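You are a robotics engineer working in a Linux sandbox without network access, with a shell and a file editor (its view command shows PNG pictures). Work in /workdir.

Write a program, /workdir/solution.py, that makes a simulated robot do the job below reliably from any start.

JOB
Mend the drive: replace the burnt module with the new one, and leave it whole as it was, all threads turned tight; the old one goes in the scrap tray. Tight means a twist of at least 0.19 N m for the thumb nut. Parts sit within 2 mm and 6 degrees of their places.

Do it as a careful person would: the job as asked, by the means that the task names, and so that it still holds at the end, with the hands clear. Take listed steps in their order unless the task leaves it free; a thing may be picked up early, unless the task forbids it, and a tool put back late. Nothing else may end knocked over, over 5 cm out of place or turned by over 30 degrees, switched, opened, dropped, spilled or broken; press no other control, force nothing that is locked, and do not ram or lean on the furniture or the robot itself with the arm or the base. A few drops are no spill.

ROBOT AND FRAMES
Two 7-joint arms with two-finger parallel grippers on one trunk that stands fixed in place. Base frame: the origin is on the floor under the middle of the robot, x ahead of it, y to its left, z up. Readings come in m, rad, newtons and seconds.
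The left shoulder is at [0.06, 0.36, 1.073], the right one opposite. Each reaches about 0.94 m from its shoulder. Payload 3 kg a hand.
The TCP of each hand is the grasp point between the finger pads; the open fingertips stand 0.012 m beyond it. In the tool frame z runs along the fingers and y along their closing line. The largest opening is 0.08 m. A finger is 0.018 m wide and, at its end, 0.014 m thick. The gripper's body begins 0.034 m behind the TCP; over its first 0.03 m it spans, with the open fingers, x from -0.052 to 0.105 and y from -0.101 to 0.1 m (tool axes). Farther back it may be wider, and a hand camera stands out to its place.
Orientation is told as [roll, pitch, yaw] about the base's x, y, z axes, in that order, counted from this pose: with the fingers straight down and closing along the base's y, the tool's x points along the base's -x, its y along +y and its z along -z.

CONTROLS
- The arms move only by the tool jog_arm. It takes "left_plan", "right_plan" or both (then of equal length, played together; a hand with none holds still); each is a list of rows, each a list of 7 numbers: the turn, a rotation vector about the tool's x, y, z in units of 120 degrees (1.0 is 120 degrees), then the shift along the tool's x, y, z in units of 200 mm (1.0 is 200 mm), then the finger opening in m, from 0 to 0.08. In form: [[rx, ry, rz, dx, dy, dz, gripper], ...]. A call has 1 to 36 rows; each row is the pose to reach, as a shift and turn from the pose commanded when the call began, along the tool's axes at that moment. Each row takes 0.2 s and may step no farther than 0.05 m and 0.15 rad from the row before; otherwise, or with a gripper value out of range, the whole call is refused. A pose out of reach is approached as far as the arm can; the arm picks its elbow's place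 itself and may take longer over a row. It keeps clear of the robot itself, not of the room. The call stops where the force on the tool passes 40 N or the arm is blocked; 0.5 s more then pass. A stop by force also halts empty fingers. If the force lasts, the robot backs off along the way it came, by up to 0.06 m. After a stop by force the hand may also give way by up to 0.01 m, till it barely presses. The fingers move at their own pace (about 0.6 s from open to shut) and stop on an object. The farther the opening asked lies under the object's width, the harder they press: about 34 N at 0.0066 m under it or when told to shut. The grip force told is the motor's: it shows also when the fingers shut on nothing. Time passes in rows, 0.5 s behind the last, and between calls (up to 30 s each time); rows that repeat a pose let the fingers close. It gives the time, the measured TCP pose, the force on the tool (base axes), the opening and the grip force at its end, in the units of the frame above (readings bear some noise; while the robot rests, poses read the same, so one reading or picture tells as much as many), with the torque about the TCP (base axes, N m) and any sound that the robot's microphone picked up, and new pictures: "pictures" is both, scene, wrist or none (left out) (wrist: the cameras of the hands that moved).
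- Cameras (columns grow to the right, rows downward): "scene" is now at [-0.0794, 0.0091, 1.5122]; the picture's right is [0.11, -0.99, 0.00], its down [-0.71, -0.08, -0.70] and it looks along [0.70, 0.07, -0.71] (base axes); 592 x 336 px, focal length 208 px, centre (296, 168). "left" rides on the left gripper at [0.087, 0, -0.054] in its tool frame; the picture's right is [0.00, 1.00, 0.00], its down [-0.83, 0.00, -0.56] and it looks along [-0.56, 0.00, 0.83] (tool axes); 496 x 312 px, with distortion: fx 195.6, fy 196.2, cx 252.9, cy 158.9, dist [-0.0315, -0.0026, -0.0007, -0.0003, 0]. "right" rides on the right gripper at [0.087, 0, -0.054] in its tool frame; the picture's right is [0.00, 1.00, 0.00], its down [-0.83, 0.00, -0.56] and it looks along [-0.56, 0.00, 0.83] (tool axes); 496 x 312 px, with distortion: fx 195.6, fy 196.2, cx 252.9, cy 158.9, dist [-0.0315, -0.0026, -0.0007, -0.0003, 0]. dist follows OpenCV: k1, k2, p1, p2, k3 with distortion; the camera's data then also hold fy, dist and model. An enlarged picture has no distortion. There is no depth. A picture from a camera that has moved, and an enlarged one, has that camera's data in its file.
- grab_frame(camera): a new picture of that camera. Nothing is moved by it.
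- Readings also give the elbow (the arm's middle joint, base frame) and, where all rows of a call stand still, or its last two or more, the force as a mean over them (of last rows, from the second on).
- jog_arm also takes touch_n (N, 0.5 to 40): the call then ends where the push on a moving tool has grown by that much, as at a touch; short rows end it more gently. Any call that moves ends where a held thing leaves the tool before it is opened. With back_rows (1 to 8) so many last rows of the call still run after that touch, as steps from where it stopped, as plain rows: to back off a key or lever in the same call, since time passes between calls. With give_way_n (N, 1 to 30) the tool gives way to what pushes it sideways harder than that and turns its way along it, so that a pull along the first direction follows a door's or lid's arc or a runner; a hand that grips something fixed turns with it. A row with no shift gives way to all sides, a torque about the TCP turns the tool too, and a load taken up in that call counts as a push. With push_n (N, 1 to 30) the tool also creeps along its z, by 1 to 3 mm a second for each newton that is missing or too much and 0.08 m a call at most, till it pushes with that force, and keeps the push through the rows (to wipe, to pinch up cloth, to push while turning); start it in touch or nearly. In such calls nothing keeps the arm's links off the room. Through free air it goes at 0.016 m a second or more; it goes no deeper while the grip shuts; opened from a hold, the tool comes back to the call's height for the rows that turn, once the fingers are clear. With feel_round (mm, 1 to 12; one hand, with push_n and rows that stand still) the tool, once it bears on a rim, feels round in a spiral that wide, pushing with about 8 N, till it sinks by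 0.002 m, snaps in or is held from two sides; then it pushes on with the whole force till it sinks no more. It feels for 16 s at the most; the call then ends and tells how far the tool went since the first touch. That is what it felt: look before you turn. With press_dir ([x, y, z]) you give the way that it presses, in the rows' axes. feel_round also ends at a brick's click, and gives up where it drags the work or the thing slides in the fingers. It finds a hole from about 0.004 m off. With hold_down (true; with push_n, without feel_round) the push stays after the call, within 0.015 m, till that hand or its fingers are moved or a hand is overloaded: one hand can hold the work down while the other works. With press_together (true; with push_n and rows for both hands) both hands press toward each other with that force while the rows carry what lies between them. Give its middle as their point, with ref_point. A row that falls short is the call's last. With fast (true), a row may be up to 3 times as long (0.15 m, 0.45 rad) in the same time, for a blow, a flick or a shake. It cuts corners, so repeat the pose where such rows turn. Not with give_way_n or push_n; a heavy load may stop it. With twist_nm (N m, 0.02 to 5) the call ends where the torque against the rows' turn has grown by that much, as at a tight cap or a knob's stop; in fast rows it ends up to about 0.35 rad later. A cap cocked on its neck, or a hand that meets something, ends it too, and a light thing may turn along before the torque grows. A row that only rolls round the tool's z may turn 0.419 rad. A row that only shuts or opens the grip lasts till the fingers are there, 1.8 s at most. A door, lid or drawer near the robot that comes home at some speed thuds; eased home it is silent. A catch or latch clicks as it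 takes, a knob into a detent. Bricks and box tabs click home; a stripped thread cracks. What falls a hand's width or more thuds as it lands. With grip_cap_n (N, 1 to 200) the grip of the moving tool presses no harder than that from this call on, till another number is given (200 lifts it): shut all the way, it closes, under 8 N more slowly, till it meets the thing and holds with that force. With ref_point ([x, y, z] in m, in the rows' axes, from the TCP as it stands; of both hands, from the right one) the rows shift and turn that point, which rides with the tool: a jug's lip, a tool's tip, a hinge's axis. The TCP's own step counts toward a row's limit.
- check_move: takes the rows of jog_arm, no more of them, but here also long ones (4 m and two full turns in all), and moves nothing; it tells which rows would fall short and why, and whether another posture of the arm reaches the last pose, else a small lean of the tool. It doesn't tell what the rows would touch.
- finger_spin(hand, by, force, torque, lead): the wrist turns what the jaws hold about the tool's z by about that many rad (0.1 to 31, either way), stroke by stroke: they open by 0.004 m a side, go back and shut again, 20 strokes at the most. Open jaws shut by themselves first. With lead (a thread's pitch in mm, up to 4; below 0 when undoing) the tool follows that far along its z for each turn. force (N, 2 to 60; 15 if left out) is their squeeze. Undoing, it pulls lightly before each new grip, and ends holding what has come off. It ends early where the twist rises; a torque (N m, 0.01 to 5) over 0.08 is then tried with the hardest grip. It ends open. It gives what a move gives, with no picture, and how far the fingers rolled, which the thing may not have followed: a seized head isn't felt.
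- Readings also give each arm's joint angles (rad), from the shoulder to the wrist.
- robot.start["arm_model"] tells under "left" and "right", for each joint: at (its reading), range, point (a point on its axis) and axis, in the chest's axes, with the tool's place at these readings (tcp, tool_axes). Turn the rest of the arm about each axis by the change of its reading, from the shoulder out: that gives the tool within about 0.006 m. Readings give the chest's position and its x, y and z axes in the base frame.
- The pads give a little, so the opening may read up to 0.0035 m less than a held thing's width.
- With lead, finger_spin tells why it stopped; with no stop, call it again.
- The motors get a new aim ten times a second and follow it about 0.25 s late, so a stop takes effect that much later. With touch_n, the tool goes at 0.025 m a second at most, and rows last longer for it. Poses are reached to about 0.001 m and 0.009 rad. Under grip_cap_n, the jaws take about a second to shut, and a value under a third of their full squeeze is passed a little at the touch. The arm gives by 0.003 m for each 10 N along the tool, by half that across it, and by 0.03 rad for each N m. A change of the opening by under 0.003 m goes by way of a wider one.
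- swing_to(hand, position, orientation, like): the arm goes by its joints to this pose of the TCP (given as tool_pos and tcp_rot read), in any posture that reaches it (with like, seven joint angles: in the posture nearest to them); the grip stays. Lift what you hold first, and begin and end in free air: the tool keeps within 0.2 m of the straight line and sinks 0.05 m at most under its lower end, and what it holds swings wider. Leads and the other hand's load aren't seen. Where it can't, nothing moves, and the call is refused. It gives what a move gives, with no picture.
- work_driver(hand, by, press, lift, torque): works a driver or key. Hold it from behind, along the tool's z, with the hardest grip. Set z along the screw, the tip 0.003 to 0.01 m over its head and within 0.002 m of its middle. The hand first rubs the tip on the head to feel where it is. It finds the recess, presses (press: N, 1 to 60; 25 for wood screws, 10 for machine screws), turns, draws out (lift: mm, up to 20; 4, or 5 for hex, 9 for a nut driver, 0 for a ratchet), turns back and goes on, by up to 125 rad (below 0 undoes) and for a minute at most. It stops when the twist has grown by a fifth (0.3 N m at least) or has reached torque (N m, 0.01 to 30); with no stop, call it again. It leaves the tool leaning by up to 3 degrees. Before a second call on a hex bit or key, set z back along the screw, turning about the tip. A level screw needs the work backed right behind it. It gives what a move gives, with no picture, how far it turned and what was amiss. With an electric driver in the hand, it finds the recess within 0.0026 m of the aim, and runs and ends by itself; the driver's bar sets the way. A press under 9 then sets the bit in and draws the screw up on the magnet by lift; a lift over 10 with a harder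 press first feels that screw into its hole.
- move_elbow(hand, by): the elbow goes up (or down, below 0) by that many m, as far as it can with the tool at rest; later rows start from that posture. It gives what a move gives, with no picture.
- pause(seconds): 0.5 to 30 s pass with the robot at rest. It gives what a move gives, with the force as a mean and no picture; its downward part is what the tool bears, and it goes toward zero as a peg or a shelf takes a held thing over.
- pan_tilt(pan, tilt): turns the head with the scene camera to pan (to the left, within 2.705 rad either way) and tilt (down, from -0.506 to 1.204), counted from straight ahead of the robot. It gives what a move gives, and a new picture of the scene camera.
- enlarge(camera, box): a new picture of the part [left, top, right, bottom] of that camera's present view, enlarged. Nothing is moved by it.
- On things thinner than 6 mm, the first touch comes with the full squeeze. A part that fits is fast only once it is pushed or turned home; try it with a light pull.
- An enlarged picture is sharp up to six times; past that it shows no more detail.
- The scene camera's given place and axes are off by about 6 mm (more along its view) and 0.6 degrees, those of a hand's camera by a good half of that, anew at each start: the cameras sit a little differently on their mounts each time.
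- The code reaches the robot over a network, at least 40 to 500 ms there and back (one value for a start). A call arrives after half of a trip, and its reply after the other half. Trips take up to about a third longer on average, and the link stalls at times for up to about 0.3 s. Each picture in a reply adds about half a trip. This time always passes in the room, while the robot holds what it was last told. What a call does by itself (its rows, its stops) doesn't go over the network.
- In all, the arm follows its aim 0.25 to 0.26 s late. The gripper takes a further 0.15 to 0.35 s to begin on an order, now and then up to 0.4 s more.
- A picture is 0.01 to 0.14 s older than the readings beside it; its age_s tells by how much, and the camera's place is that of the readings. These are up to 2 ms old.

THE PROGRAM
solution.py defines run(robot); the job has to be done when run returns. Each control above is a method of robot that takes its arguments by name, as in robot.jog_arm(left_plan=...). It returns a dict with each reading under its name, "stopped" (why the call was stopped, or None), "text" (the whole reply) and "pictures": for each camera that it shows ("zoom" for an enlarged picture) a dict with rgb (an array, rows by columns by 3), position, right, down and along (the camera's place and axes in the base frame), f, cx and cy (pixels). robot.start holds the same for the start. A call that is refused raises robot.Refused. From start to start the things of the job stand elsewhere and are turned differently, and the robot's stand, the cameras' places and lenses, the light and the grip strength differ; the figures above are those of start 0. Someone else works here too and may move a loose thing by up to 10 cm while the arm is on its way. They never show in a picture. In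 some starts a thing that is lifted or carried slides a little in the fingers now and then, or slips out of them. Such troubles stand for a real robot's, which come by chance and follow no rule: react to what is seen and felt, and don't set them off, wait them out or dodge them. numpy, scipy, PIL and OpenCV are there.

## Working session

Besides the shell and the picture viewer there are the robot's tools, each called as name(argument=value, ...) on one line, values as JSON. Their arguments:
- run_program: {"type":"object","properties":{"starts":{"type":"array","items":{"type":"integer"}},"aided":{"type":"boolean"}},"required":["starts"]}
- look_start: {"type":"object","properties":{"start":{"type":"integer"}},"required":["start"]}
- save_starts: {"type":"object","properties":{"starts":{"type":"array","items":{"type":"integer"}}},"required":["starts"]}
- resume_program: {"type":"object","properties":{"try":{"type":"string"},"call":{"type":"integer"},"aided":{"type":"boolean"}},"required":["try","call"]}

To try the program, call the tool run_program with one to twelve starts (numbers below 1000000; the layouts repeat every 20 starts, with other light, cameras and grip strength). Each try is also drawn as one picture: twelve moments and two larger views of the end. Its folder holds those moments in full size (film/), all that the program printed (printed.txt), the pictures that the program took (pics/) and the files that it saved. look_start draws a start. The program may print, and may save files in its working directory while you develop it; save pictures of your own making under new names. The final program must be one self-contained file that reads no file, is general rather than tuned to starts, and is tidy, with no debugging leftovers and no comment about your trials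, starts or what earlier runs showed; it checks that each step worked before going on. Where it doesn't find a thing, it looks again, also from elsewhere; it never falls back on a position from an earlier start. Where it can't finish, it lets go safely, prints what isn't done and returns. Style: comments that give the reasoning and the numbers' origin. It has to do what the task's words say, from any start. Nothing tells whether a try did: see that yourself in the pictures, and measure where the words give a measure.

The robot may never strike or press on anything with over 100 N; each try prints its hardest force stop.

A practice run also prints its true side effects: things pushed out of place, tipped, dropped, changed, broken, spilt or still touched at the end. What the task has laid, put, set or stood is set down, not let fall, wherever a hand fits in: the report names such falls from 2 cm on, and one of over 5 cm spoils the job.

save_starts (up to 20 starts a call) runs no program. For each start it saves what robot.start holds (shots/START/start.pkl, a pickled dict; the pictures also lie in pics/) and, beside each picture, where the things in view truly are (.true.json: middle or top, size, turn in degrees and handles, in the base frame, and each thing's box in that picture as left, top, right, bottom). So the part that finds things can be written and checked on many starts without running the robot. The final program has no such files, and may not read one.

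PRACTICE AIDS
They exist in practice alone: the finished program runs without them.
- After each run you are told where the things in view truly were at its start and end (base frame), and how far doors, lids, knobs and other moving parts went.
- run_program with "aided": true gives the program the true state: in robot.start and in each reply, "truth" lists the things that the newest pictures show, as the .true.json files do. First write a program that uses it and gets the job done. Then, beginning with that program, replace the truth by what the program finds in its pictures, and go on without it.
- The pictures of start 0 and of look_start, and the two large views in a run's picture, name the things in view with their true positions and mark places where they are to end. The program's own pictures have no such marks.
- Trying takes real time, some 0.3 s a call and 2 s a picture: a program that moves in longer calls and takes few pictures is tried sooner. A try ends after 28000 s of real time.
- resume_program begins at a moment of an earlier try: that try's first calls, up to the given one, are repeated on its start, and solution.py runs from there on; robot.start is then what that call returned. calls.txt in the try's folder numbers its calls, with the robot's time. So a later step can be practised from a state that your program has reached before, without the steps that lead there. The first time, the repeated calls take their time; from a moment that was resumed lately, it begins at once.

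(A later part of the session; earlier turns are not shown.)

```bash
cd /workdir; cat src/b_shapes.py src/c_eye.py
```

```text
# ---------------------------------------------------------------- shapes

class Shape:
    """A rigid thing as blocks and posts, with the edges that a camera sees on it.

    It is described in mm from the middle of its foot, and kept in m.
    """

    def __init__(self, step=1.5):
        self.step = step  # spacing of the points along an edge
        self.solids = np.zeros((0, 7))  # middle, half size, 1 for a post
        self.points = np.zeros((0, 3))
        self.tangents = np.zeros((0, 3))

    def edge(self, points, tangents):
        self.points = np.vstack([self.points, points * MM])
        self.tangents = np.vstack([self.tangents, np.broadcast_to(tangents, points.shape)])

    def line(self, start, end):
        start, run = np.array(start, float), np.subtract(end, start)
        count = int(length(run) / self.step)
        if count > 1:  # the corners are left out, as they are rounded
            self.edge(start + np.outer(np.arange(1, count) / count, run), run / length(run))

    def rect(self, x, y, z, dx, dy, corner=0.0):
        for side in (-0.5, 0.5):
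            self.line((x - dx / 2 + corner, y + side * dy, z), (x + dx / 2 - corner, y + side * dy, z))
            self.line((x + side * dx, y - dy / 2 + corner, z), (x + side * dx, y + dy / 2 - corner, z))

    def ring(self, x, y, z, diameter):
        angle = np.linspace(0, 2 * np.pi, max(12, int(np.pi * diameter / self.step)), False)
        out = np.stack([np.cos(angle), np.sin(angle), 0 * angle], 1)
        self.edge((x, y, z) + out * diameter / 2, np.cross(UP, out))

    def solid(self, x, y, low, high, dx, dy, is_post=0):
        row = np.array([x, y, (low + high) / 2, dx / 2, dy / 2, (high - low) / 2]) * MM
        self.solids = np.vstack([self.solids, [*row, is_post]])

    def block(self, x, y, low, high, dx, dy, rounding=0.0):
        self.solid(x, y, low, high, dx, dy)
        self.rect(x, y, low + rounding, dx, dy)
        self.rect(x, y, high, dx, dy)
        for cx, cy, _ in grid([x - dx / 2, x + dx / 2], [y - dy / 2, y + dy / 2], [0]):
            self.line((cx, cy, low), (cx, cy, high))

    def post(self, x, y, low, high, diameter):
        self.solid(x, y, low, high, diameter, diameter, 1)
        self.ring(x, y, low, diameter)
        self.ring(x, y, high, diameter)

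    def walls(self, low, high, dx, dy, thickness):
        for side in (-0.5, 0.5):
            self.solid(side * (dx - thickness), 0, low, high, thickness, dy)
            self.solid(0, side * (dy - thickness), low, high, dx, thickness)

    def hulls(self, pose):
        """For each solid, points in the base frame that enclose it."""
        angle = np.arange(12) * np.pi / 6
        circles = np.vstack([np.stack([np.cos(angle), np.sin(angle), 0 * angle + z], 1) for z in (-1, 1)])
        cube = grid([-1, 1], [-1, 1], [-1, 1])
        return [carry(pose, solid[:3] + solid[3:6] * (circles if solid[6] else cube)) for solid in self.solids]

    def outline(self, pose, eye):
        """Edge points and their directions in the base frame, with the posts' sides as seen from eye."""
        points, tangents = [self.points], [self.tangents]
        local_eye = carry(inv(pose), eye)
        for x, y, z, radius, _, half, _ in self.solids[self.solids[:, 6] > 0]:
            towards = local_eye[:2] - (x, y)
            aside = np.arccos(min(1.0, radius / length(towards)))
            heights = z + spread(half, self.step * MM)[1:-1]
            for angle in np.arctan2(towards[1], towards[0]) + np.array([-aside, aside]):
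                points.append(grid([x + radius * np.cos(angle)], [y + radius * np.sin(angle)], heights))
                tangents.append(np.tile(UP, (len(heights), 1)))
        return carry(pose, np.vstack(points)), np.vstack(tangents) @ pose[:3, :3].T

    def lowest(self, pose):
        return min(hull[:, 2].min() for hull in self.hulls(pose))

    def highest(self, pose):
        return max(hull[:, 2].max() for hull in self.hulls(pose))

    def hides(self, pose, points, eye, margin=-0.3 * MM):
        """Which of the points the thing hides from eye. It is taken a little smaller, lest it hide its own edges."""
        start = carry(inv(pose), points)[:, None]
        run = carry(inv(pose), eye) - start
        run = np.where(np.abs(run) < 1e-9, 1e-9, run)
        start = start - self.solids[:, :3]
        half = self.solids[:, 3:6] + margin
        first, second = (-half - start) / run, (half - start) / run
        enter, leave = np.minimum(first, second).max(-1), np.maximum(first, second).min(-1)
        square = (run[..., :2] ** 2).sum(-1)
        middle = -(start[..., :2] * run[..., :2]).sum(-1) / square
        chord = middle ** 2 - ((start[..., :2] ** 2).sum(-1) - half[:, 0] ** 2) / square
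        chord = np.where(self.solids[:, 6] > 0, np.sign(chord) * np.sqrt(np.abs(chord)), np.inf)
        enter, leave = np.maximum(enter, middle - chord), np.minimum(leave, middle + chord)
        return (np.minimum(leave, 1) > np.maximum(enter, 0)).any(1)


# All sizes below were measured in close pictures of the parts, from several sides.
STUD_X = 36  # the two studs stand this far from the drive's middle
STUD_TOP = 93.5
BOARD_TOP = 20


def drive_shape():
    shape = Shape(2.5)
    shape.block(0, 0, 0, 17.3, 150, 110)
    shape.solid(0, 0, 17, BOARD_TOP, 142, 102)
    shape.rect(0, 0, BOARD_TOP, 142, 102)
    shape.step = 1.5
    for side in (-1, 1):
        shape.post(STUD_X * side, 0, BOARD_TOP, STUD_TOP - 0.7, 6)  # the tip is chamfered
        shape.post(61, 34.2 * side, BOARD_TOP, 37.1, 13.7)  # capacitor
        shape.ring(61, 34.2 * side, 37.1, 9.9)
    shape.walls(BOARD_TOP, 23.8, 47.3, 39.3, 2)  # socket
    for z in (BOARD_TOP, 23.8):
        shape.rect(0, 0, z, 47.3, 39.3)
        shape.rect(0, 0, z, 43.3, 35.3)
    shape.block(-63.3, 24.8, BOARD_TOP, 32.2, 11.7, 40.5)  # terminal block
    for screw in (-1.5, -0.5, 0.5, 1.5):
        shape.ring(-63.3, 24.8 + screw * 10.1, 32.2, 4.6)
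    return shape


def module_shape():
    shape = Shape()
    shape.block(0, 0, 0, 12.4, 39.5, 31.7, 0.3)  # 40 x 32, less its rounded edges
    shape.block(0, 0, 12.4, 14, 34, 26)
    return shape


def layer_shape(height, dx=50, dy=50):
    """A square layer of the stack with its two lugs."""
    shape = Shape()
    shape.block(0, 0, 0, height, dx, dy)
    for side in (-1, 1):
        shape.post(STUD_X * side, 0, 0, height, 16)
        shape.solid(27 * side, 0, 0, height, 8, 12)
        for z in (0, height):
            shape.ring(STUD_X * side, 0, z, 6.7)
    return shape


def sink_shape():
    shape = layer_shape(24, dx=51)
    shape.step = 4
    for fin in range(-4, 5):
        for side in (-0.5, 0.5):
            shape.line((5 * fin + side, -25, 24), (5 * fin + side, 25, 24))
    return shape


def fan_shape():
    shape = layer_shape(15)
    for z in (0, 15):
        shape.ring(0, 0, z, 47.1)
    shape.ring(0, 0, 14.8, 19.2)
    return shape


def guard_shape():
    shape = layer_shape(10, 50.3, 50.3)
    shape.solids = shape.solids[1:]  # it is hollow, and only the depth of its bars tells which way up it lies
    shape.walls(0, 10, 50.3, 50.3, 3.1)
    shape.solid(0, 0, 8, 10, 50, 50)
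    for z in (0, 10):
        shape.rect(0, 0, z, 44, 44)
    shape.step = 4
    for bar, side, z in grid(range(-3, 4), (-1.05, 1.05), (8, 10)):
        shape.line((-22, 6 * bar + side, z), (22, 6 * bar + side, z))
    return shape


def nut_shape():
    shape = Shape()
    shape.post(0, 0, 5.4, 15, 26)
    shape.post(0, 0, 0, 5.4, 13)
    for z in (0, 15):
        shape.ring(0, 0, z, 6.4)
    return shape


def tray_shape():
    shape = Shape(3)
    shape.solid(0, 0, 0, 4, 108, 88)
    shape.walls(2, 24.5, 110, 90, 2.4)
    for z, inset in ((1.5, 1), (24.5, 0), (24.5, 2.3), (4, 2.8)):  # rounded foot, rim, and floor
        shape.rect(0, 0, z, 110 - 2 * inset, 90 - 2 * inset, corner=7)
    return shape


def plate_shape():
    shape = Shape(2.5)
    shape.block(0, 0, 0, 8, 69.5, 59.5, 0.5)
    return shape


def fingers_shape(gap):
    """The fingers and their links in the tool's frame, as they hide things from the camera."""
    shape = Shape()
    for side in (-1, 1):
        shape.solid(0, side * (gap / MM / 2 + 7.5), -8, 12.5, 18, 14)
        shape.solid(0, side * (gap / MM / 2 + 19), -36, -6, 22, 24)
    return shape


@lru_cache(maxsize=16)
def hand_cloud(gap):
    """Points on the underside of the whole hand, in the tool's frame."""
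    inner = gap / MM / 2
    fingers = grid(spread(9, 3), inner + np.linspace(0, 14, 6), [12, 4, -4, -12])
    links = np.vstack([grid(spread(9, 3), [inner + 14 + out], [-out]) for out in range(2, 34, 3)])
    body = grid(spread(20, 4), np.arange(0, 102, 4), [-34.5])
    back_box = grid(np.arange(-52, -20, 4), np.arange(0, 17, 4), [-45])
    camera = grid(np.arange(21, 106, 4), np.arange(0, 25, 4), [-49])
    wrist = grid(spread(56, 8), np.arange(0, 57, 8), [-110, -180, -250])
    half = np.vstack([fingers, links, body, back_box, camera, wrist]) * MM
    return np.vstack([half, half * (1, -1, 1)])


# ---------------------------------------------------------------- pictures

MAT_RGB = np.array([115, 170, 140])  # the mat in even light; it is the white balance's reference
FAINT_EDGE = 0.03  # an edge this strong counts half; the cameras' grain stays well under it

# Hue (degrees), saturation and value ranges in a balanced picture.
COLOURS = {
    "green": ((105, 185), (0.12, 0.5), (0.2, 9)),
    "yellow": ((36, 68), (0.4, 1), (0.25, 9)),
    "blue": ((200, 255), (0.3, 1), (0.15, 9)),
    "red": ((-15, 13), (0.45, 1), (0.25, 9)),
    "copper": ((13, 36), (0.45, 1), (0.42, 9)),
    "pink": ((-40, 15), (0.08, 0.42), (0.5, 9)),
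    "pale": ((0, 360), (0, 0.17), (0.3, 9)),
    "dark": ((0, 360), (0, 1), (0, 0.38)),
}


def sample(image, pixels, how=cv2.INTER_LINEAR):
    """The image's values at a table (rows x columns x 2) of pixel places; 0 outside."""
    return cv2.remap(image, np.float32(pixels), None, how)


def hull_mask(size, outlines):
    """A picture of the given (width, height) that is 1 within the hull of each set of pixels."""
    mask = np.zeros(size[::-1], np.uint8)
    for pixels in outlines:
        cv2.fillConvexPoly(mask, cv2.convexHull(np.int32(np.round(pixels))), 1)
    return mask


class Camera:
    """A camera's geometry; mount is the true camera's pose in the told camera's frame."""

    def __init__(self, picture, mount):
        axes = np.column_stack([picture["right"], picture["down"], picture["along"]])
        self.told = frame(picture["position"], Rotation.from_matrix(axes).as_matrix())
        self.mount = mount
        self.focal = np.array([picture["f"], picture.get("fy", picture["f"])])
        self.centre = np.array([picture["cx"], picture["cy"]]) - 0.5  # told from the picture's corner
        self.dist = picture.get("dist", np.zeros(5))
        self.size = np.array(picture["rgb"].shape[1::-1])

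    @property
    def pose(self):
        return self.told @ self.mount

    @property
    def eye(self):
        return self.pose[:3, 3]

    def project(self, points):
        local = carry(inv(self.pose), points)
        depth = np.maximum(local[..., 2], 0.01)
        x, y = local[..., 0] / depth, local[..., 1] / depth
        k1, k2, p1, p2, _ = self.dist
        r2 = np.minimum(x * x + y * y, 3.5)  # the lens's formula folds back beyond the picture
        radial = 1 + k1 * r2 + k2 * r2 * r2
        bent = np.stack([x * radial + 2 * p1 * x * y + p2 * (r2 + 2 * x * x),
                         y * radial + 2 * p2 * x * y + p1 * (r2 + 2 * y * y)], -1)
        return self.centre + self.focal * bent

    def scale(self, points):
        """Pixels per m at these points."""
        return self.focal[0] / np.maximum(carry(inv(self.pose), points)[..., 2], 0.01)

    def normals(self, points, tangents):
        along = self.project(points + tangents * 1e-4) - self.project(points)
        return along[:, ::-1] * (1, -1) / (length(along)[:, None] + 1e-12)


class View(Camera):
    """A picture with its camera."""

    def __init__(self, picture, mount, balance=1.0):
        super().__init__(picture, mount)
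        self.rgb = np.float32(picture["rgb"] * balance / 255)
        self.hsv = cv2.cvtColor(cv2.GaussianBlur(self.rgb, (0, 0), 0.7), cv2.COLOR_RGB2HSV)
        self.hand = []  # (shape, pose) of the fingers and of what they hold
        self.others = []  # the same for all else that may stand in the way
        # The structure tensor tells how strong an edge of any given direction is. The root
        # lifts the faint edges on the black parts.
        smooth = cv2.GaussianBlur(np.sqrt(self.rgb / self.rgb.mean() + 0.02), (0, 0), 0.7)
        gx, gy = (cv2.Scharr(smooth, cv2.CV_32F, *way) / 32 for way in ((1, 0), (0, 1)))
        self.tensor = np.dstack([(gx * gx - gy * gy).sum(2), (2 * gx * gy).sum(2)])

    def coloured(self, *names):
        """A picture that is 1 where one of these colours is."""
        hue, saturation, value = np.moveaxis(self.hsv, 2, 0)
        found = np.zeros(hue.shape, bool)
        for (h0, h1), (s0, s1), (v0, v1) in (COLOURS[name] for name in names):
            found |= (((hue - h0) % 360 <= h1 - h0) & (s0 <= saturation) & (saturation <= s1)
                      & (v0 <= value) & (value <= v1))
        return np.float32(found)

    def unhidden(self, bodies=()):
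        """A picture that is 0 where the hand or one of the bodies is, else 1."""
        outlines = [self.project(hull) for shape, pose in [*bodies, *self.hand] for hull in shape.hulls(pose)]
        return np.float32(1 - hull_mask(self.size, outlines))

    def shows(self, points, bodies=()):
        pixels = self.project(points)
        seen = ((pixels > 3) & (pixels < self.size - 4)).all(-1)
        for shape, pose in [*bodies, *self.hand, *self.others]:
            seen[seen] = ~shape.hides(pose, points[seen], self.eye)
        return seen

    def edges(self, bodies):
        """The points of the bodies' edges that the picture should show, their directions and their weights.

        Points that fall together in the picture share one weight, or a face seen edge-on would count most.
        """
        parts = [shape.outline(pose, self.eye) for shape, pose in bodies]
        points, tangents = (np.vstack(part) for part in zip(*parts))
        seen = self.shows(points, bodies)
        cells = self.project(points[seen]) // max(1.5, 1.5 * MM * self.scale(points.mean(0)))
        _, cell, crowd = np.unique(cells @ (1, 10000), return_inverse=True, return_counts=True)
        return points[seen], tangents[seen], 1 / crowd[cell]

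    def nearest_edges(self, points, normals, slack):
        """For each point: pixels along its normal to the likeliest edge, and how well that fits (0 to 1)."""
        sigma = np.maximum(slack * self.scale(points), 0.7)[:, None]
        steps = spread(min(2.5 * sigma.max() + 1, 40), 0.5)
        across = sample(self.tensor, self.project(points)[:, None] + steps[:, None] * normals[:, None])
        nx, ny = normals.T[..., None]
        energy = np.maximum(across[..., 0] * (nx * nx - ny * ny) + across[..., 1] * 2 * nx * ny, 0)
        before, here, after = energy[:, :-4], energy[:, 2:-2], energy[:, 4:]
        peak = (here > energy[:, 1:-3]) & (here >= energy[:, 3:-1])
        between = (after - before) / (2 * (2 * here - before - after) + 1e-12)
        offset = steps[2:-2] + np.clip(between, -0.5, 0.5)
        fit = peak * here / (here + FAINT_EDGE ** 2) * np.exp(-0.5 * (offset / sigma) ** 2)
        best = np.arange(len(points)), fit.argmax(1)
        return offset[best], fit[best]

    def edge_maps(self, blur):
        """For eight directions of the normal: how near each pixel is to such an edge."""
        maps = []
        for angle in np.arange(8) * np.pi / 4:
            energy = np.maximum(self.tensor @ np.float32([np.cos(angle), np.sin(angle)]) - 0.5 * length(self.tensor), 0)
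            near = cv2.dilate(energy / (energy + FAINT_EDGE ** 2), np.ones((2 * int(blur / 2) + 1,) * 2))
            near = cv2.GaussianBlur(near, (0, 0), blur / 2)
            maps.append(near - 0.5 * cv2.blur(near, (int(8 * blur) + 3,) * 2))  # clutter counts less
        return np.pad(maps, ((0, 0), (1, 1), (1, 1)))


# ---------------------------------------------------------------- fitting shapes to pictures

Fit = namedtuple("Fit", "share count pose")  # the share of so many edge points that the pictures bear out
NO_FIT = Fit(0.0, 1e9, np.eye(4))


def evidence(fit):
    """How far a fit stands out from chance, which bears out a fifth of any edges."""
    return (fit.share - 0.2) * np.sqrt(fit.count)


def placed(parts, pose):
    return [(shape, pose @ where) for shape, where in parts]


def scan(views, parts, poses, shifts, step, keep):
    """Try each pose at each shift, step apart. Returns the best few poses that differ from each other."""
    charts = [view.edge_maps(max(1.0, 0.6 * step * view.scale(poses[0][:3, 3]))) for view in views]
    tries = []
    for pose in poses:
        scores, count = np.zeros(len(shifts)), 0.0
        for view, maps in zip(views, charts):
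            points, tangents, weights = view.edges(placed(parts, pose))
            if len(points) >= 20:
                some = np.linspace(0, len(points) - 1, min(len(points), 60 + 100 // len(views))).astype(int)
                nx, ny = view.normals(points[some], tangents[some]).T
                way = np.round(np.arctan2(ny, nx) * 8 / np.pi).astype(int) % 8
                pixels = np.clip(view.project(points[some] + shifts[:, None]) + 1.5, 0, view.size + 1).astype(int)
                scores += np.average(maps[way, pixels[..., 1], pixels[..., 0]], 1, weights[some]) * weights.sum()
                count += weights.sum()
        if count:
            tries += [((scores[k] - 0.1 * count) / np.sqrt(count), pose, shifts[k]) for k in np.argsort(-scores)[:8]]
    best = []
    for _, pose, shift in sorted(tries, key=lambda entry: -entry[0]):
        if all(np.any(np.array(apart(frame(shift) @ pose, other)) > (1.5 * step, 12 * DEG)) for other in best):
            best.append(frame(shift) @ pose)
            if len(best) == keep:
                break
    return best


def twist_rows(points, pulls, about):
    """How far small turns and shifts of the frame about move the points along the pulls."""
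    return np.hstack([np.cross(points - about[:3, 3], pulls) @ about[:3, :3], pulls @ about[:3, :3]])


def nudged(pose, twist):
    return pose @ frame(twist[3:]) @ turn(twist[:3])


def refine(views, parts, pose, freedom, axes=None, slack=1.5 * MM, mount_freedom=np.zeros(6)):
    """Slide the parts, (shape, place in pose) each, onto the pictures' edges by Gauss-Newton steps.

    freedom is the expected error of pose: three turns and three shifts, in the given axes or else the
    base's. With mount_freedom the camera's mount is fitted too. Edges are first sought within slack, in
    the end within 0.3 mm.
    """
    about = frame(pose[:3, 3], None if axes is None else axes[:3, :3])
    place = inv(about) @ pose
    prior = np.concatenate([freedom, mount_freedom])
    total = np.zeros(12)
    for slack in np.geomspace(slack, 0.3 * MM, 2 + int(2 * np.log(slack / (0.3 * MM)))):
        edges = [(view, *view.edges(placed(parts, about @ place))) for view in views]
        edges = [(view, carry(inv(about), points), tangents @ about[:3, :3], weights)
                 for view, points, tangents, weights in edges if len(points) >= 20]
        if not edges:
            return NO_FIT
        for _ in range(3):
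            rows, offsets, fits = [], [], []
            for view, points, tangents, weights in edges:
                points = carry(about, points)
                pixels, scale = view.project(points), view.scale(points)
                normals = view.normals(points, tangents @ about[:3, :3].T)
                offset, fit = view.nearest_edges(points, normals, slack)
                pulls = np.stack([((view.project(points + 1e-5 * axis) - pixels) * normals).sum(1)
                                  for axis in np.eye(3)], 1) / (1e-5 * scale[:, None])
                rows.append(np.hstack([twist_rows(points, pulls, about), -twist_rows(points, pulls, view.pose)]))
                offsets.append(offset / scale)
                fits.append(fit * weights)
            rows, offsets, fits = np.vstack(rows) * prior, np.concatenate(offsets), np.concatenate(fits)
            weighted = rows.T * fits / (1.5 * slack) ** 2
            step = np.linalg.solve(weighted @ rows + np.eye(12), weighted @ offsets - total)
            total += step
            about = nudged(about, (step * prior)[:6])
            for view in views:
                view.mount = nudged(view.mount, (step * prior)[6:])
    count = sum(weights.sum() for *_, weights in edges)
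    return Fit(fits.sum() / (count + 10), count, about @ place)
```

```bash
cd /workdir; cat src/e_bench.py; sed -n 345,392p src/g_job.py; cat dev/t37.py; cat dev/vt.py | head -60
```

```text
# ---------------------------------------------------------------- the things and the bench

class Thing:
    """Something of the job. Its pose is kept relative to its carrier: the drive, the tray, the hand or none."""

    def __init__(self, name, shape, size, colours, symmetry=2):
        self.name, self.shape, self.size = name, shape, np.array(size) * MM
        self.colours = self.top_colours = colours
        self.symmetry = symmetry  # how often it looks the same in a full turn; 0 if it is round
        self.carrier, self.local, self.lost = None, None, False

    @property
    def pose(self):
        return self.local if self.carrier is None else self.carrier.pose @ self.local

    @property
    def middle(self):
        return carry(self.pose, UP * self.size[2] / 2)

    def put(self, pose, carrier=None):
        self.carrier, self.lost = carrier, False
        self.local = pose if carrier is None else inv(carrier.pose) @ pose

    def lose(self):
        self.put(self.pose)
        self.lost = True

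    def filling(self, step):
        """Points all through its box, in its own frame."""
        xs, ys, zs = (np.linspace(-side / 2, side / 2, 2 + int(side / step)) for side in self.size)
        return grid(xs, ys, zs + self.size[2] / 2)

    @lru_cache(maxsize=1000)
    def laid(self, heading, angle):
        """Its pose when tipped by angle about a level axis of its own (in degrees), resting on the origin."""
        tipped = turn(np.array([np.cos(heading * DEG), np.sin(heading * DEG), 0]) * angle * DEG) @ frame(-UP * self.size[2] / 2)
        return raised(tipped, -self.shape.lowest(tipped))


class Part(Thing):
    """A thing that the hand takes. seat is its place in the drive, grips are tool poses in its own frame.

    The pads hold it by its core: length and width, and lower and upper end, in mm.
    """

    def __init__(self, name, shape, size, colours, seat, grips, core, symmetry=2):
        super().__init__(name, shape, size, colours, symmetry)
        self.seat, self.grips, self.core = seat, grips, np.array(core) * MM
        self.width, self.is_scrap = self.core[0], False  # scrap may lie upside down

    def loose_grips(self):
        """Grips for it however it lies: (tool pose in its frame, width between the pads, area held in m2)."""
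        pad = grid(spread(8 * MM, 2 * MM), [0], np.arange(-5, 12, 2) * MM)
        dx, dy, low, high = self.core
        holds = []  # a frame between two faces with y across them, the faces' size, and their distance
        for quarter in np.arange(0, 4, 1 if self.symmetry else 0.25):
            face, width = ((dy, dx) if quarter % 2 else (dx, dy)) if self.symmetry else (dx / 2, dx)
            holds.append((standing(UP * (low + high) / 2, quarter * np.pi / 2), (face, high - low), width))
        for side in (-1, 1):  # by top and foot, for one that stands on its side next to something
            holds.append((frame(UP * self.size[2] / 2) @ turn((side * np.pi / 2, 0, 0)),
                          (dx, dy) if self.symmetry else (dx / 2, dx / 2), self.size[2]))
        for middle, face, width in holds:
            half, slope = np.array(face) / 2, np.arcsin((self.pose @ middle)[2, 1])
            if abs(slope) > 20 * DEG:
                continue
            for lean in np.array([-55, -50, -40, -25, -10, 0, 10, 20, 30, 35]) * DEG:
                axes = (inv(self.pose @ middle) @ tool((0, 0, 0), yaw_of(self.pose @ middle), lean, slope))[:3, :3]
                for bite in grid(spread(half[0] + 4 * MM, 4 * MM), [0], spread(half[1] + 4 * MM, 2 * MM)):
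                    grip = frame(bite, axes) @ frame((0, 0, -8 * MM))
                    area = np.all(np.abs(carry(grip, pad)[:, ::2]) < half, 1).sum() * (2 * MM) ** 2
                    if area > 45 * MM ** 2:
                        yield middle @ grip, width, area

    def rest(self, grip):
        """How it is best set down from a grip: (cost, its pose as it touches z = 0, its pose once it has settled).

        The hand leans by some 80 degrees in all before it meets the bench, and a part tips the last 10 by
        itself. So it gets a quarter turn nearer to upright each time. Each quarter that is left costs 1.
        """
        if abs(grip[2, 1]) > 0.7:  # held by top and foot, it can only go onto a side again
            ways = [(line, 1) for line in range(0, 360, 90 if self.symmetry else 15)]
        else:  # tipped about the closing line
            ways = [(round(yaw_of(grip) / DEG) + 90, quarters) for quarters in (0, 1, -1, 2)]
        options = []
        for line, quarters in ways:
            settled = self.laid(line, 90 * quarters)
            left = 0 if quarters == 2 and self.is_scrap else abs(quarters)
            left += 3 * (np.abs(settled[2, :3]) @ self.size > 0.06)  # a layer can't stand on its lug
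            for short in (0, -5, 5, -10, 10):
                touching = self.laid(line, 90 * quarters + short)
                pose = touching @ grip
                scrape = max(0, 1.2 * MM - (hand_cloud(self.width) @ pose[2, :3]).min() - pose[2, 3])
                sags = max(0, 119 * DEG - tilt_of(pose))  # beyond 60 degrees the wrist comes near the bench
                options.append((left + abs(short) / 50 + 2000 * scrape + 20 * sags, touching, settled))
        return min(options, key=lambda option: option[0])


def module(name, colours, sides=()):
    # The studs are in the way of an upright hand. So it takes the module's near end, the fingertips
    # 14 mm from the middle and 7 mm over the foot (the socket is 4 high), and leans away from the studs.
    grips = [backed(tool((0, 0, 6.8 * MM), yaw, 17 * DEG), 14.2 * MM, 0) @ frame((0, 0, -12 * MM))
             for yaw in (np.pi / 2, -np.pi / 2)]
    part = Part(name, module_shape(), (40, 32, 14), colours, frame(UP * BOARD_TOP * MM), grips, (40, 32, 0, 12.4))
    part.colours = colours + sides
    return part


def layer(name, shape, height, colours, foot, grip_height):
    grips = [tool((0, 0, grip_height * MM), yaw) for yaw in (0, np.pi)]
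    return Part(name, shape, (88, 50, height), colours, frame(UP * foot * MM), grips, (50, 50, 0, height))


def thumb_nut(name, side):
    # The fingertips stay 4 mm over the foot, clear of the guard. The rim grips as eight flats; on a tight
    # nut a corner points along the drive.
    grips = [tool((0, 0, 16 * MM), flat * np.pi / 4) for flat in range(8)]
    seat = standing(np.array([STUD_X * side, 0, 83]) * MM, np.pi / 8)
    return Part(name, nut_shape(), (26, 26, 15), ("pale", "dark"), seat, grips, (24.5, 24.5, 5.4, 15), symmetry=0)


class Bench:
    """The bench from above, in cells of 2 mm: where there is free mat, and how high things stand."""

    CELL = 2 * MM
    CORNER = np.array([0.1, -0.6])
    SIZE = (560, 700)

    def __init__(self):
        xs, ys = (corner + np.arange(count) * self.CELL for corner, count in zip(self.CORNER, self.SIZE))
        self.places = np.dstack([*np.meshgrid(xs, ys), np.full(self.SIZE[::-1], BENCH)])
        self.mat, self.top, self.shunned = np.zeros((3, *self.SIZE[::-1]), bool)  # shunned: setting down failed there
        self.strangers = np.zeros(self.SIZE[::-1], np.float32)

    def cells(self, points):
        return (points[..., :2] - self.CORNER) / self.CELL

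    def at(self, chart, points):
        column, row = np.moveaxis(np.clip(self.cells(points) + 0.5, 0, np.array(self.SIZE) - 1).astype(int), -1, 0)
        return chart[row, column]

    def chart(self, view, image, height=0.0):
        """The image laid on a level plane at that height over the bench."""
        return sample(image, view.project(self.places + UP * height))

    def distance(self, region):
        """For each cell of the region, the way to the nearest cell outside it."""
        return cv2.distanceTransform(np.uint8(region), cv2.DIST_L2, 5) * self.CELL

    def see_mat(self, views):
        """The mat is the largest green patch, and the bench top is the rectangle round it."""
        green = np.any([self.chart(view, view.coloured("green")) > 0.7 for view in views], 0)
        count, labels, stats, _ = cv2.connectedComponentsWithStats(
            cv2.morphologyEx(np.uint8(green), cv2.MORPH_OPEN, np.ones((3, 3))))
        if count < 2 or stats[1:, cv2.CC_STAT_AREA].max() * self.CELL ** 2 < 0.03:
            return False
        self.mat = labels == 1 + stats[1:, cv2.CC_STAT_AREA].argmax()
        self.corners = cv2.boxPoints(cv2.minAreaRect(cv2.findNonZero(np.uint8(self.mat))))
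        self.top = hull_mask(self.SIZE, [self.corners]) > 0
        return True

    def see_strangers(self, views, bodies):
        """Whatever covers the mat and is none of the bodies gets a height that is on the safe side.

        Such things (leaflets that lean back, a reel stand) are at most 0.27 m high and rise
        by less than 2 in 1 from 0.04 m at their foot.
        """
        behind, in_sight = np.zeros((2, *self.mat.shape), bool)  # behind a body in some view; plain in some view
        for view in views:
            rays = [hull - view.eye for shape, pose in bodies for hull in shape.hulls(pose)]
            shadows = [self.cells(view.eye + ray * (BENCH - view.eye[2]) / ray[:, 2:]) for ray in rays]
            shadow = cv2.dilate(hull_mask(self.SIZE, shadows), np.ones((9, 9))) > 0
            behind |= shadow
            in_sight |= ~shadow & (self.chart(view, cv2.erode(view.unhidden(), np.ones((25, 25)))) > 0.5)
        covered = np.uint8(self.top & ~self.mat & (in_sight | ~behind))
        large = cv2.morphologyEx(covered, cv2.MORPH_OPEN, np.ones((11, 11)))
        # Grey things mirror the mat in strips, so what lies close round them is taken in.
        covered = cv2.morphologyEx(covered & cv2.dilate(large, np.ones((25, 25))), cv2.MORPH_CLOSE, np.ones((13, 13))) > 0
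        self.strangers = np.minimum(0.04 + 2 * self.distance(covered | ~self.top), 0.27) * covered

    def relief(self, bodies, margin):
        """The height of everything, each thing widened by margin."""
        chart = np.full(self.SIZE[::-1], BENCH, np.float32)
        for hull in sorted((hull for shape, pose in bodies for hull in shape.hulls(pose)), key=lambda h: h[:, 2].max()):
            cv2.fillConvexPoly(chart, cv2.convexHull(np.int32(np.round(self.cells(hull)))), float(hull[:, 2].max()))
        return cv2.dilate(np.maximum(chart, BENCH + self.strangers), np.ones((2 * round(margin / self.CELL) + 1,) * 2))

    def headroom(self, relief, points):
        return (points[:, 2] - self.at(relief, points)).min()


            self.settle(raised(target, mouth + 0.002))  # the joints stick, and a longer way down may stray
            short = self.touch(raised(target, max(mouth - 0.005, 0)), 10, step=1.5 * MM)
            if short < 2 * MM and not is_module:
                short = self.touch(target, 12, step=4 * MM)
            if short < 2 * MM:
                self.touch(raised(target, -1.5 * MM), 6, step=MM)
                break
            self.go(raised(self.hand.pose, target[2, 3] + mouth + 0.006 - self.hand.pose[2, 3]), step=0.005)
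        else:
            raise Trouble(f"the {thing.name} doesn't go down to its place")
        thing.put(self.drive.pose @ seat, self.hand)
        self.release(self.drive)
        self.check_seated(thing)

    def check_hold(self):
        """A load that has slid far is better set down and taken anew."""
        distance, angle = min((apart(inv(self.held.local), grip) for grip in self.held.grips), key=lambda gap: gap[1])
        if distance > 0.007 or angle > 8 * DEG:
            raise Trouble(f"the {self.held.name} has slid in the fingers")

    def check_seated(self, thing):
        """See that a part sits within the 2 mm and 6 degrees that are asked. If not, a look from aside decides."""
        believed = thing.local
        for swing in (0, np.copysign(0.7, WRIST_MIDDLE - self.hand.wrist)):
            self.hover(thing, yaw_of(self.hand.pose) + swing)
            view = self.look_at(self.drive)
            if not self.find_drive(view):
                view = self.look_at(self.drive)
            thing.local = believed
            if self.spot(thing, view):
                distance, angle = apart(thing.local, thing.seat)
                if distance < 1.9 * MM and abs(wrap(angle, np.pi)) < 5 * DEG:
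                    return
        raise Trouble(f"the {thing.name} isn't seen in its place")

    # ------------------------------------------------------------ the nuts

    def slide_drive(self, way):
        """Take the whole drive by its stack and slide it along the mat."""
        fan = self.layers[1]
        cloud, relief = hand_cloud(WIDE), self.bench.relief([], 0)
        grip = min((grip @ turn((0, lean, 0)) for grip in fan.grips for lean in (0, -0.17, 0.17)),
                   key=lambda grip: self.awkwardness(fan.pose @ grip, cloud, relief))
        self.hover(self.drive, yaw_of(fan.pose @ grip))
        if not self.find_drive():
            raise Trouble("the drive was moved")
        target = raised(fan.pose @ grip, 0.001)
        short = max(0, stretch_of(target) - 0.8)  # the wide fingers make up for what the arm lacks
exec(open('/workdir/dev/vt.py').read())
names=sys.argv[1].split(',')
for run in sorted(sum((glob.glob('/workdir/runs/%s_*'%r) for r in sys.argv[2:]),[])):
    run=run.split('/')[-1]
    try: cs=[c for c in cases(run) if len(c['views'])==3 and c['truth'] and any(n in c['name'] for n in names) and c['fit'][0]>0.4]
    except Exception as e: continue
    for c in cs:
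        job,views,t=case_job(run,c); pose=c['fit'][2]
        if length(carry(pose,UP*t.size[2]/2)-c['truth']['centre'])>0.004: continue
        for v in views: v.others=job.bodies(but=[t])
        twin=pose@frame(UP*t.size[2])@turn((np.pi,0,0))
        fs=[refine(views,[(t.shape,frame())],p,LOOSE,slack=0.8*MM) for p in (pose,twin)]
        tt=c["truth"]["tilt"]; print("   per view",[round(sum(evidence(refine([v],[(t.shape,frame())],f.pose,LOOSE/5,slack=0.6*MM)) for v in views),1) for f in fs],end=" ")
        print(run,c['name'],'true',tt,'|',' | '.join('t%.0f %.2f n%d e%.1f'%(tilt_of(f.pose)/DEG,f.share,f.count,evidence(f)) for f in fs),'WRONG' if abs(tilt_of(max(fs,key=evidence).pose)/DEG-tt)>30 else '', 'waswrong' if abs(tilt_of(pose)/DEG-tt)>30 else '')
import pickle,numpy as np,cv2,glob,time,sys,json
exec(''.join(open(f).read() for f in sorted(glob.glob('/workdir/src/*.py'))))
def load(f): return pickle.load(open(f,'rb'))
def tpose(T,name,i=0):
    t=[t for t in T if t['name']==name and 'centre' in t][i]
    return standing((t['centre'][0],t['centre'][1],t['foot_top_z'][0]),np.radians(t['yaw']))
def draw(view,bodies,sc=2):
    im=cv2.resize(np.uint8(np.clip(view.rgb*255,0,255))[:,:,::-1],None,fx=sc,fy=sc,interpolation=cv2.INTER_CUBIC)
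    P,T,_=view.edges(bodies)
    if len(P)<2: return im
    o,f=view.nearest_edges(P,view.normals(P,T),0.3*MM)
    for (u,v),w in zip((view.project(P)+0.5)*sc-0.5,f):
        cv2.circle(im,(int(u*16),int(v*16)),14 if sc>1 else 8,(0,255,0) if w>0.4 else (255,0,255),-1,cv2.LINE_AA,4)
    return im
def sheet(ims,cols,out='/workdir/v/a.png'):
    h=max(i.shape[0] for i in ims); w=max(i.shape[1] for i in ims)
    ims=[cv2.copyMakeBorder(i,0,h-i.shape[0],0,w-i.shape[1],0) for i in ims]
    ims=ims+[ims[0]*0]*(-len(ims)%cols)
    cv2.imwrite(out,np.vstack([np.hstack(ims[i:i+cols]) for i in range(0,len(ims),cols)]))
def whole():
    return [(drive_shape(),frame()),(module_shape(),frame((0,0,.020))),(sink_shape(),frame((0,0,.034))),(fan_shape(),frame((0,0,.058))),(guard_shape(),frame((0,0,.073))),(nut_shape(),frame((.036,0,.083))),(nut_shape(),frame((-.036,0,.083)))]
class Fake: pass
def pic(run,n):
    calls=[int(l.split()[0]) for l in open(f'/workdir/runs/{run}/calls.txt') if 'enlarge' in l or 'grab_frame' in l]
    fs=[f for f in sorted(glob.glob(f'/workdir/runs/{run}/pics/*.json'),key=lambda f:int(f.split('/')[-1].split('_')[0])) if '/000_' not in f]
    f=fs[calls.index(n)-len(calls)]; p=json.load(open(f)); p['rgb']=cv2.imread(f[:-4]+'png')[:,:,::-1]; return p
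def things_of(job): return [job.drive,job.tray,job.plate,*job.parts]
def set_things(job,L):
    for t,(c,local,lost) in zip(things_of(job),L): t.carrier,t.local,t.lost=None if c is None else job.hand if c=='hand' else things_of(job)[c],local,lost
def restore(run,n):
    s=load(f'/workdir/runs/{run}/state_{n}.pkl'); r=Fake(); r.start=load('/workdir/shots/0/start.pkl'); job=Job(r); job.lens=s['lens']
    job.mount,job.balance,job.offsets=s['mount'],s['balance'],s['offsets']; mean=np.mean(job.offsets,0); job.offset=frame(mean[:3,3],Rotation.from_matrix(mean[:3,:3]).as_matrix())
    job.bench.mat,job.bench.top,job.bench.strangers=s['mat'],s['top'],s['strangers']; set_things(job,s['things']); return job
def P(pose): return '(%.1f %.1f %.1f y%.1f t%.1f)'%(*(pose[:3,3]*1e3),yaw_of(pose)/DEG,tilt_of(pose)/DEG)
def cases(run):
    fh=open(f'/workdir/runs/{run}/cases.pkl','rb')
    while True:
        try: yield pickle.load(fh)
        except EOFError: return
def case_job(run,c):
    r=Fake(); r.start=load('/workdir/shots/0/start.pkl'); job=Job(r); set_things(job,c['things']); job.hand.pose=c['hand']; job.balance=c['balance']
    views=[]
    for call,meta,mount,nh,hp,sol in c['views']:
        p=pic(run,call); v=View(dict(meta,rgb=p['rgb']),mount,c['balance'])
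        if nh:
            s=Shape(); s.solids=sol; v.hand=[(s,hp)]
            if nh>1: v.hand.append((job.held.shape,job.held.pose))
        views.append(v)
    return job,views,things_of(job)[c['thing']]
```

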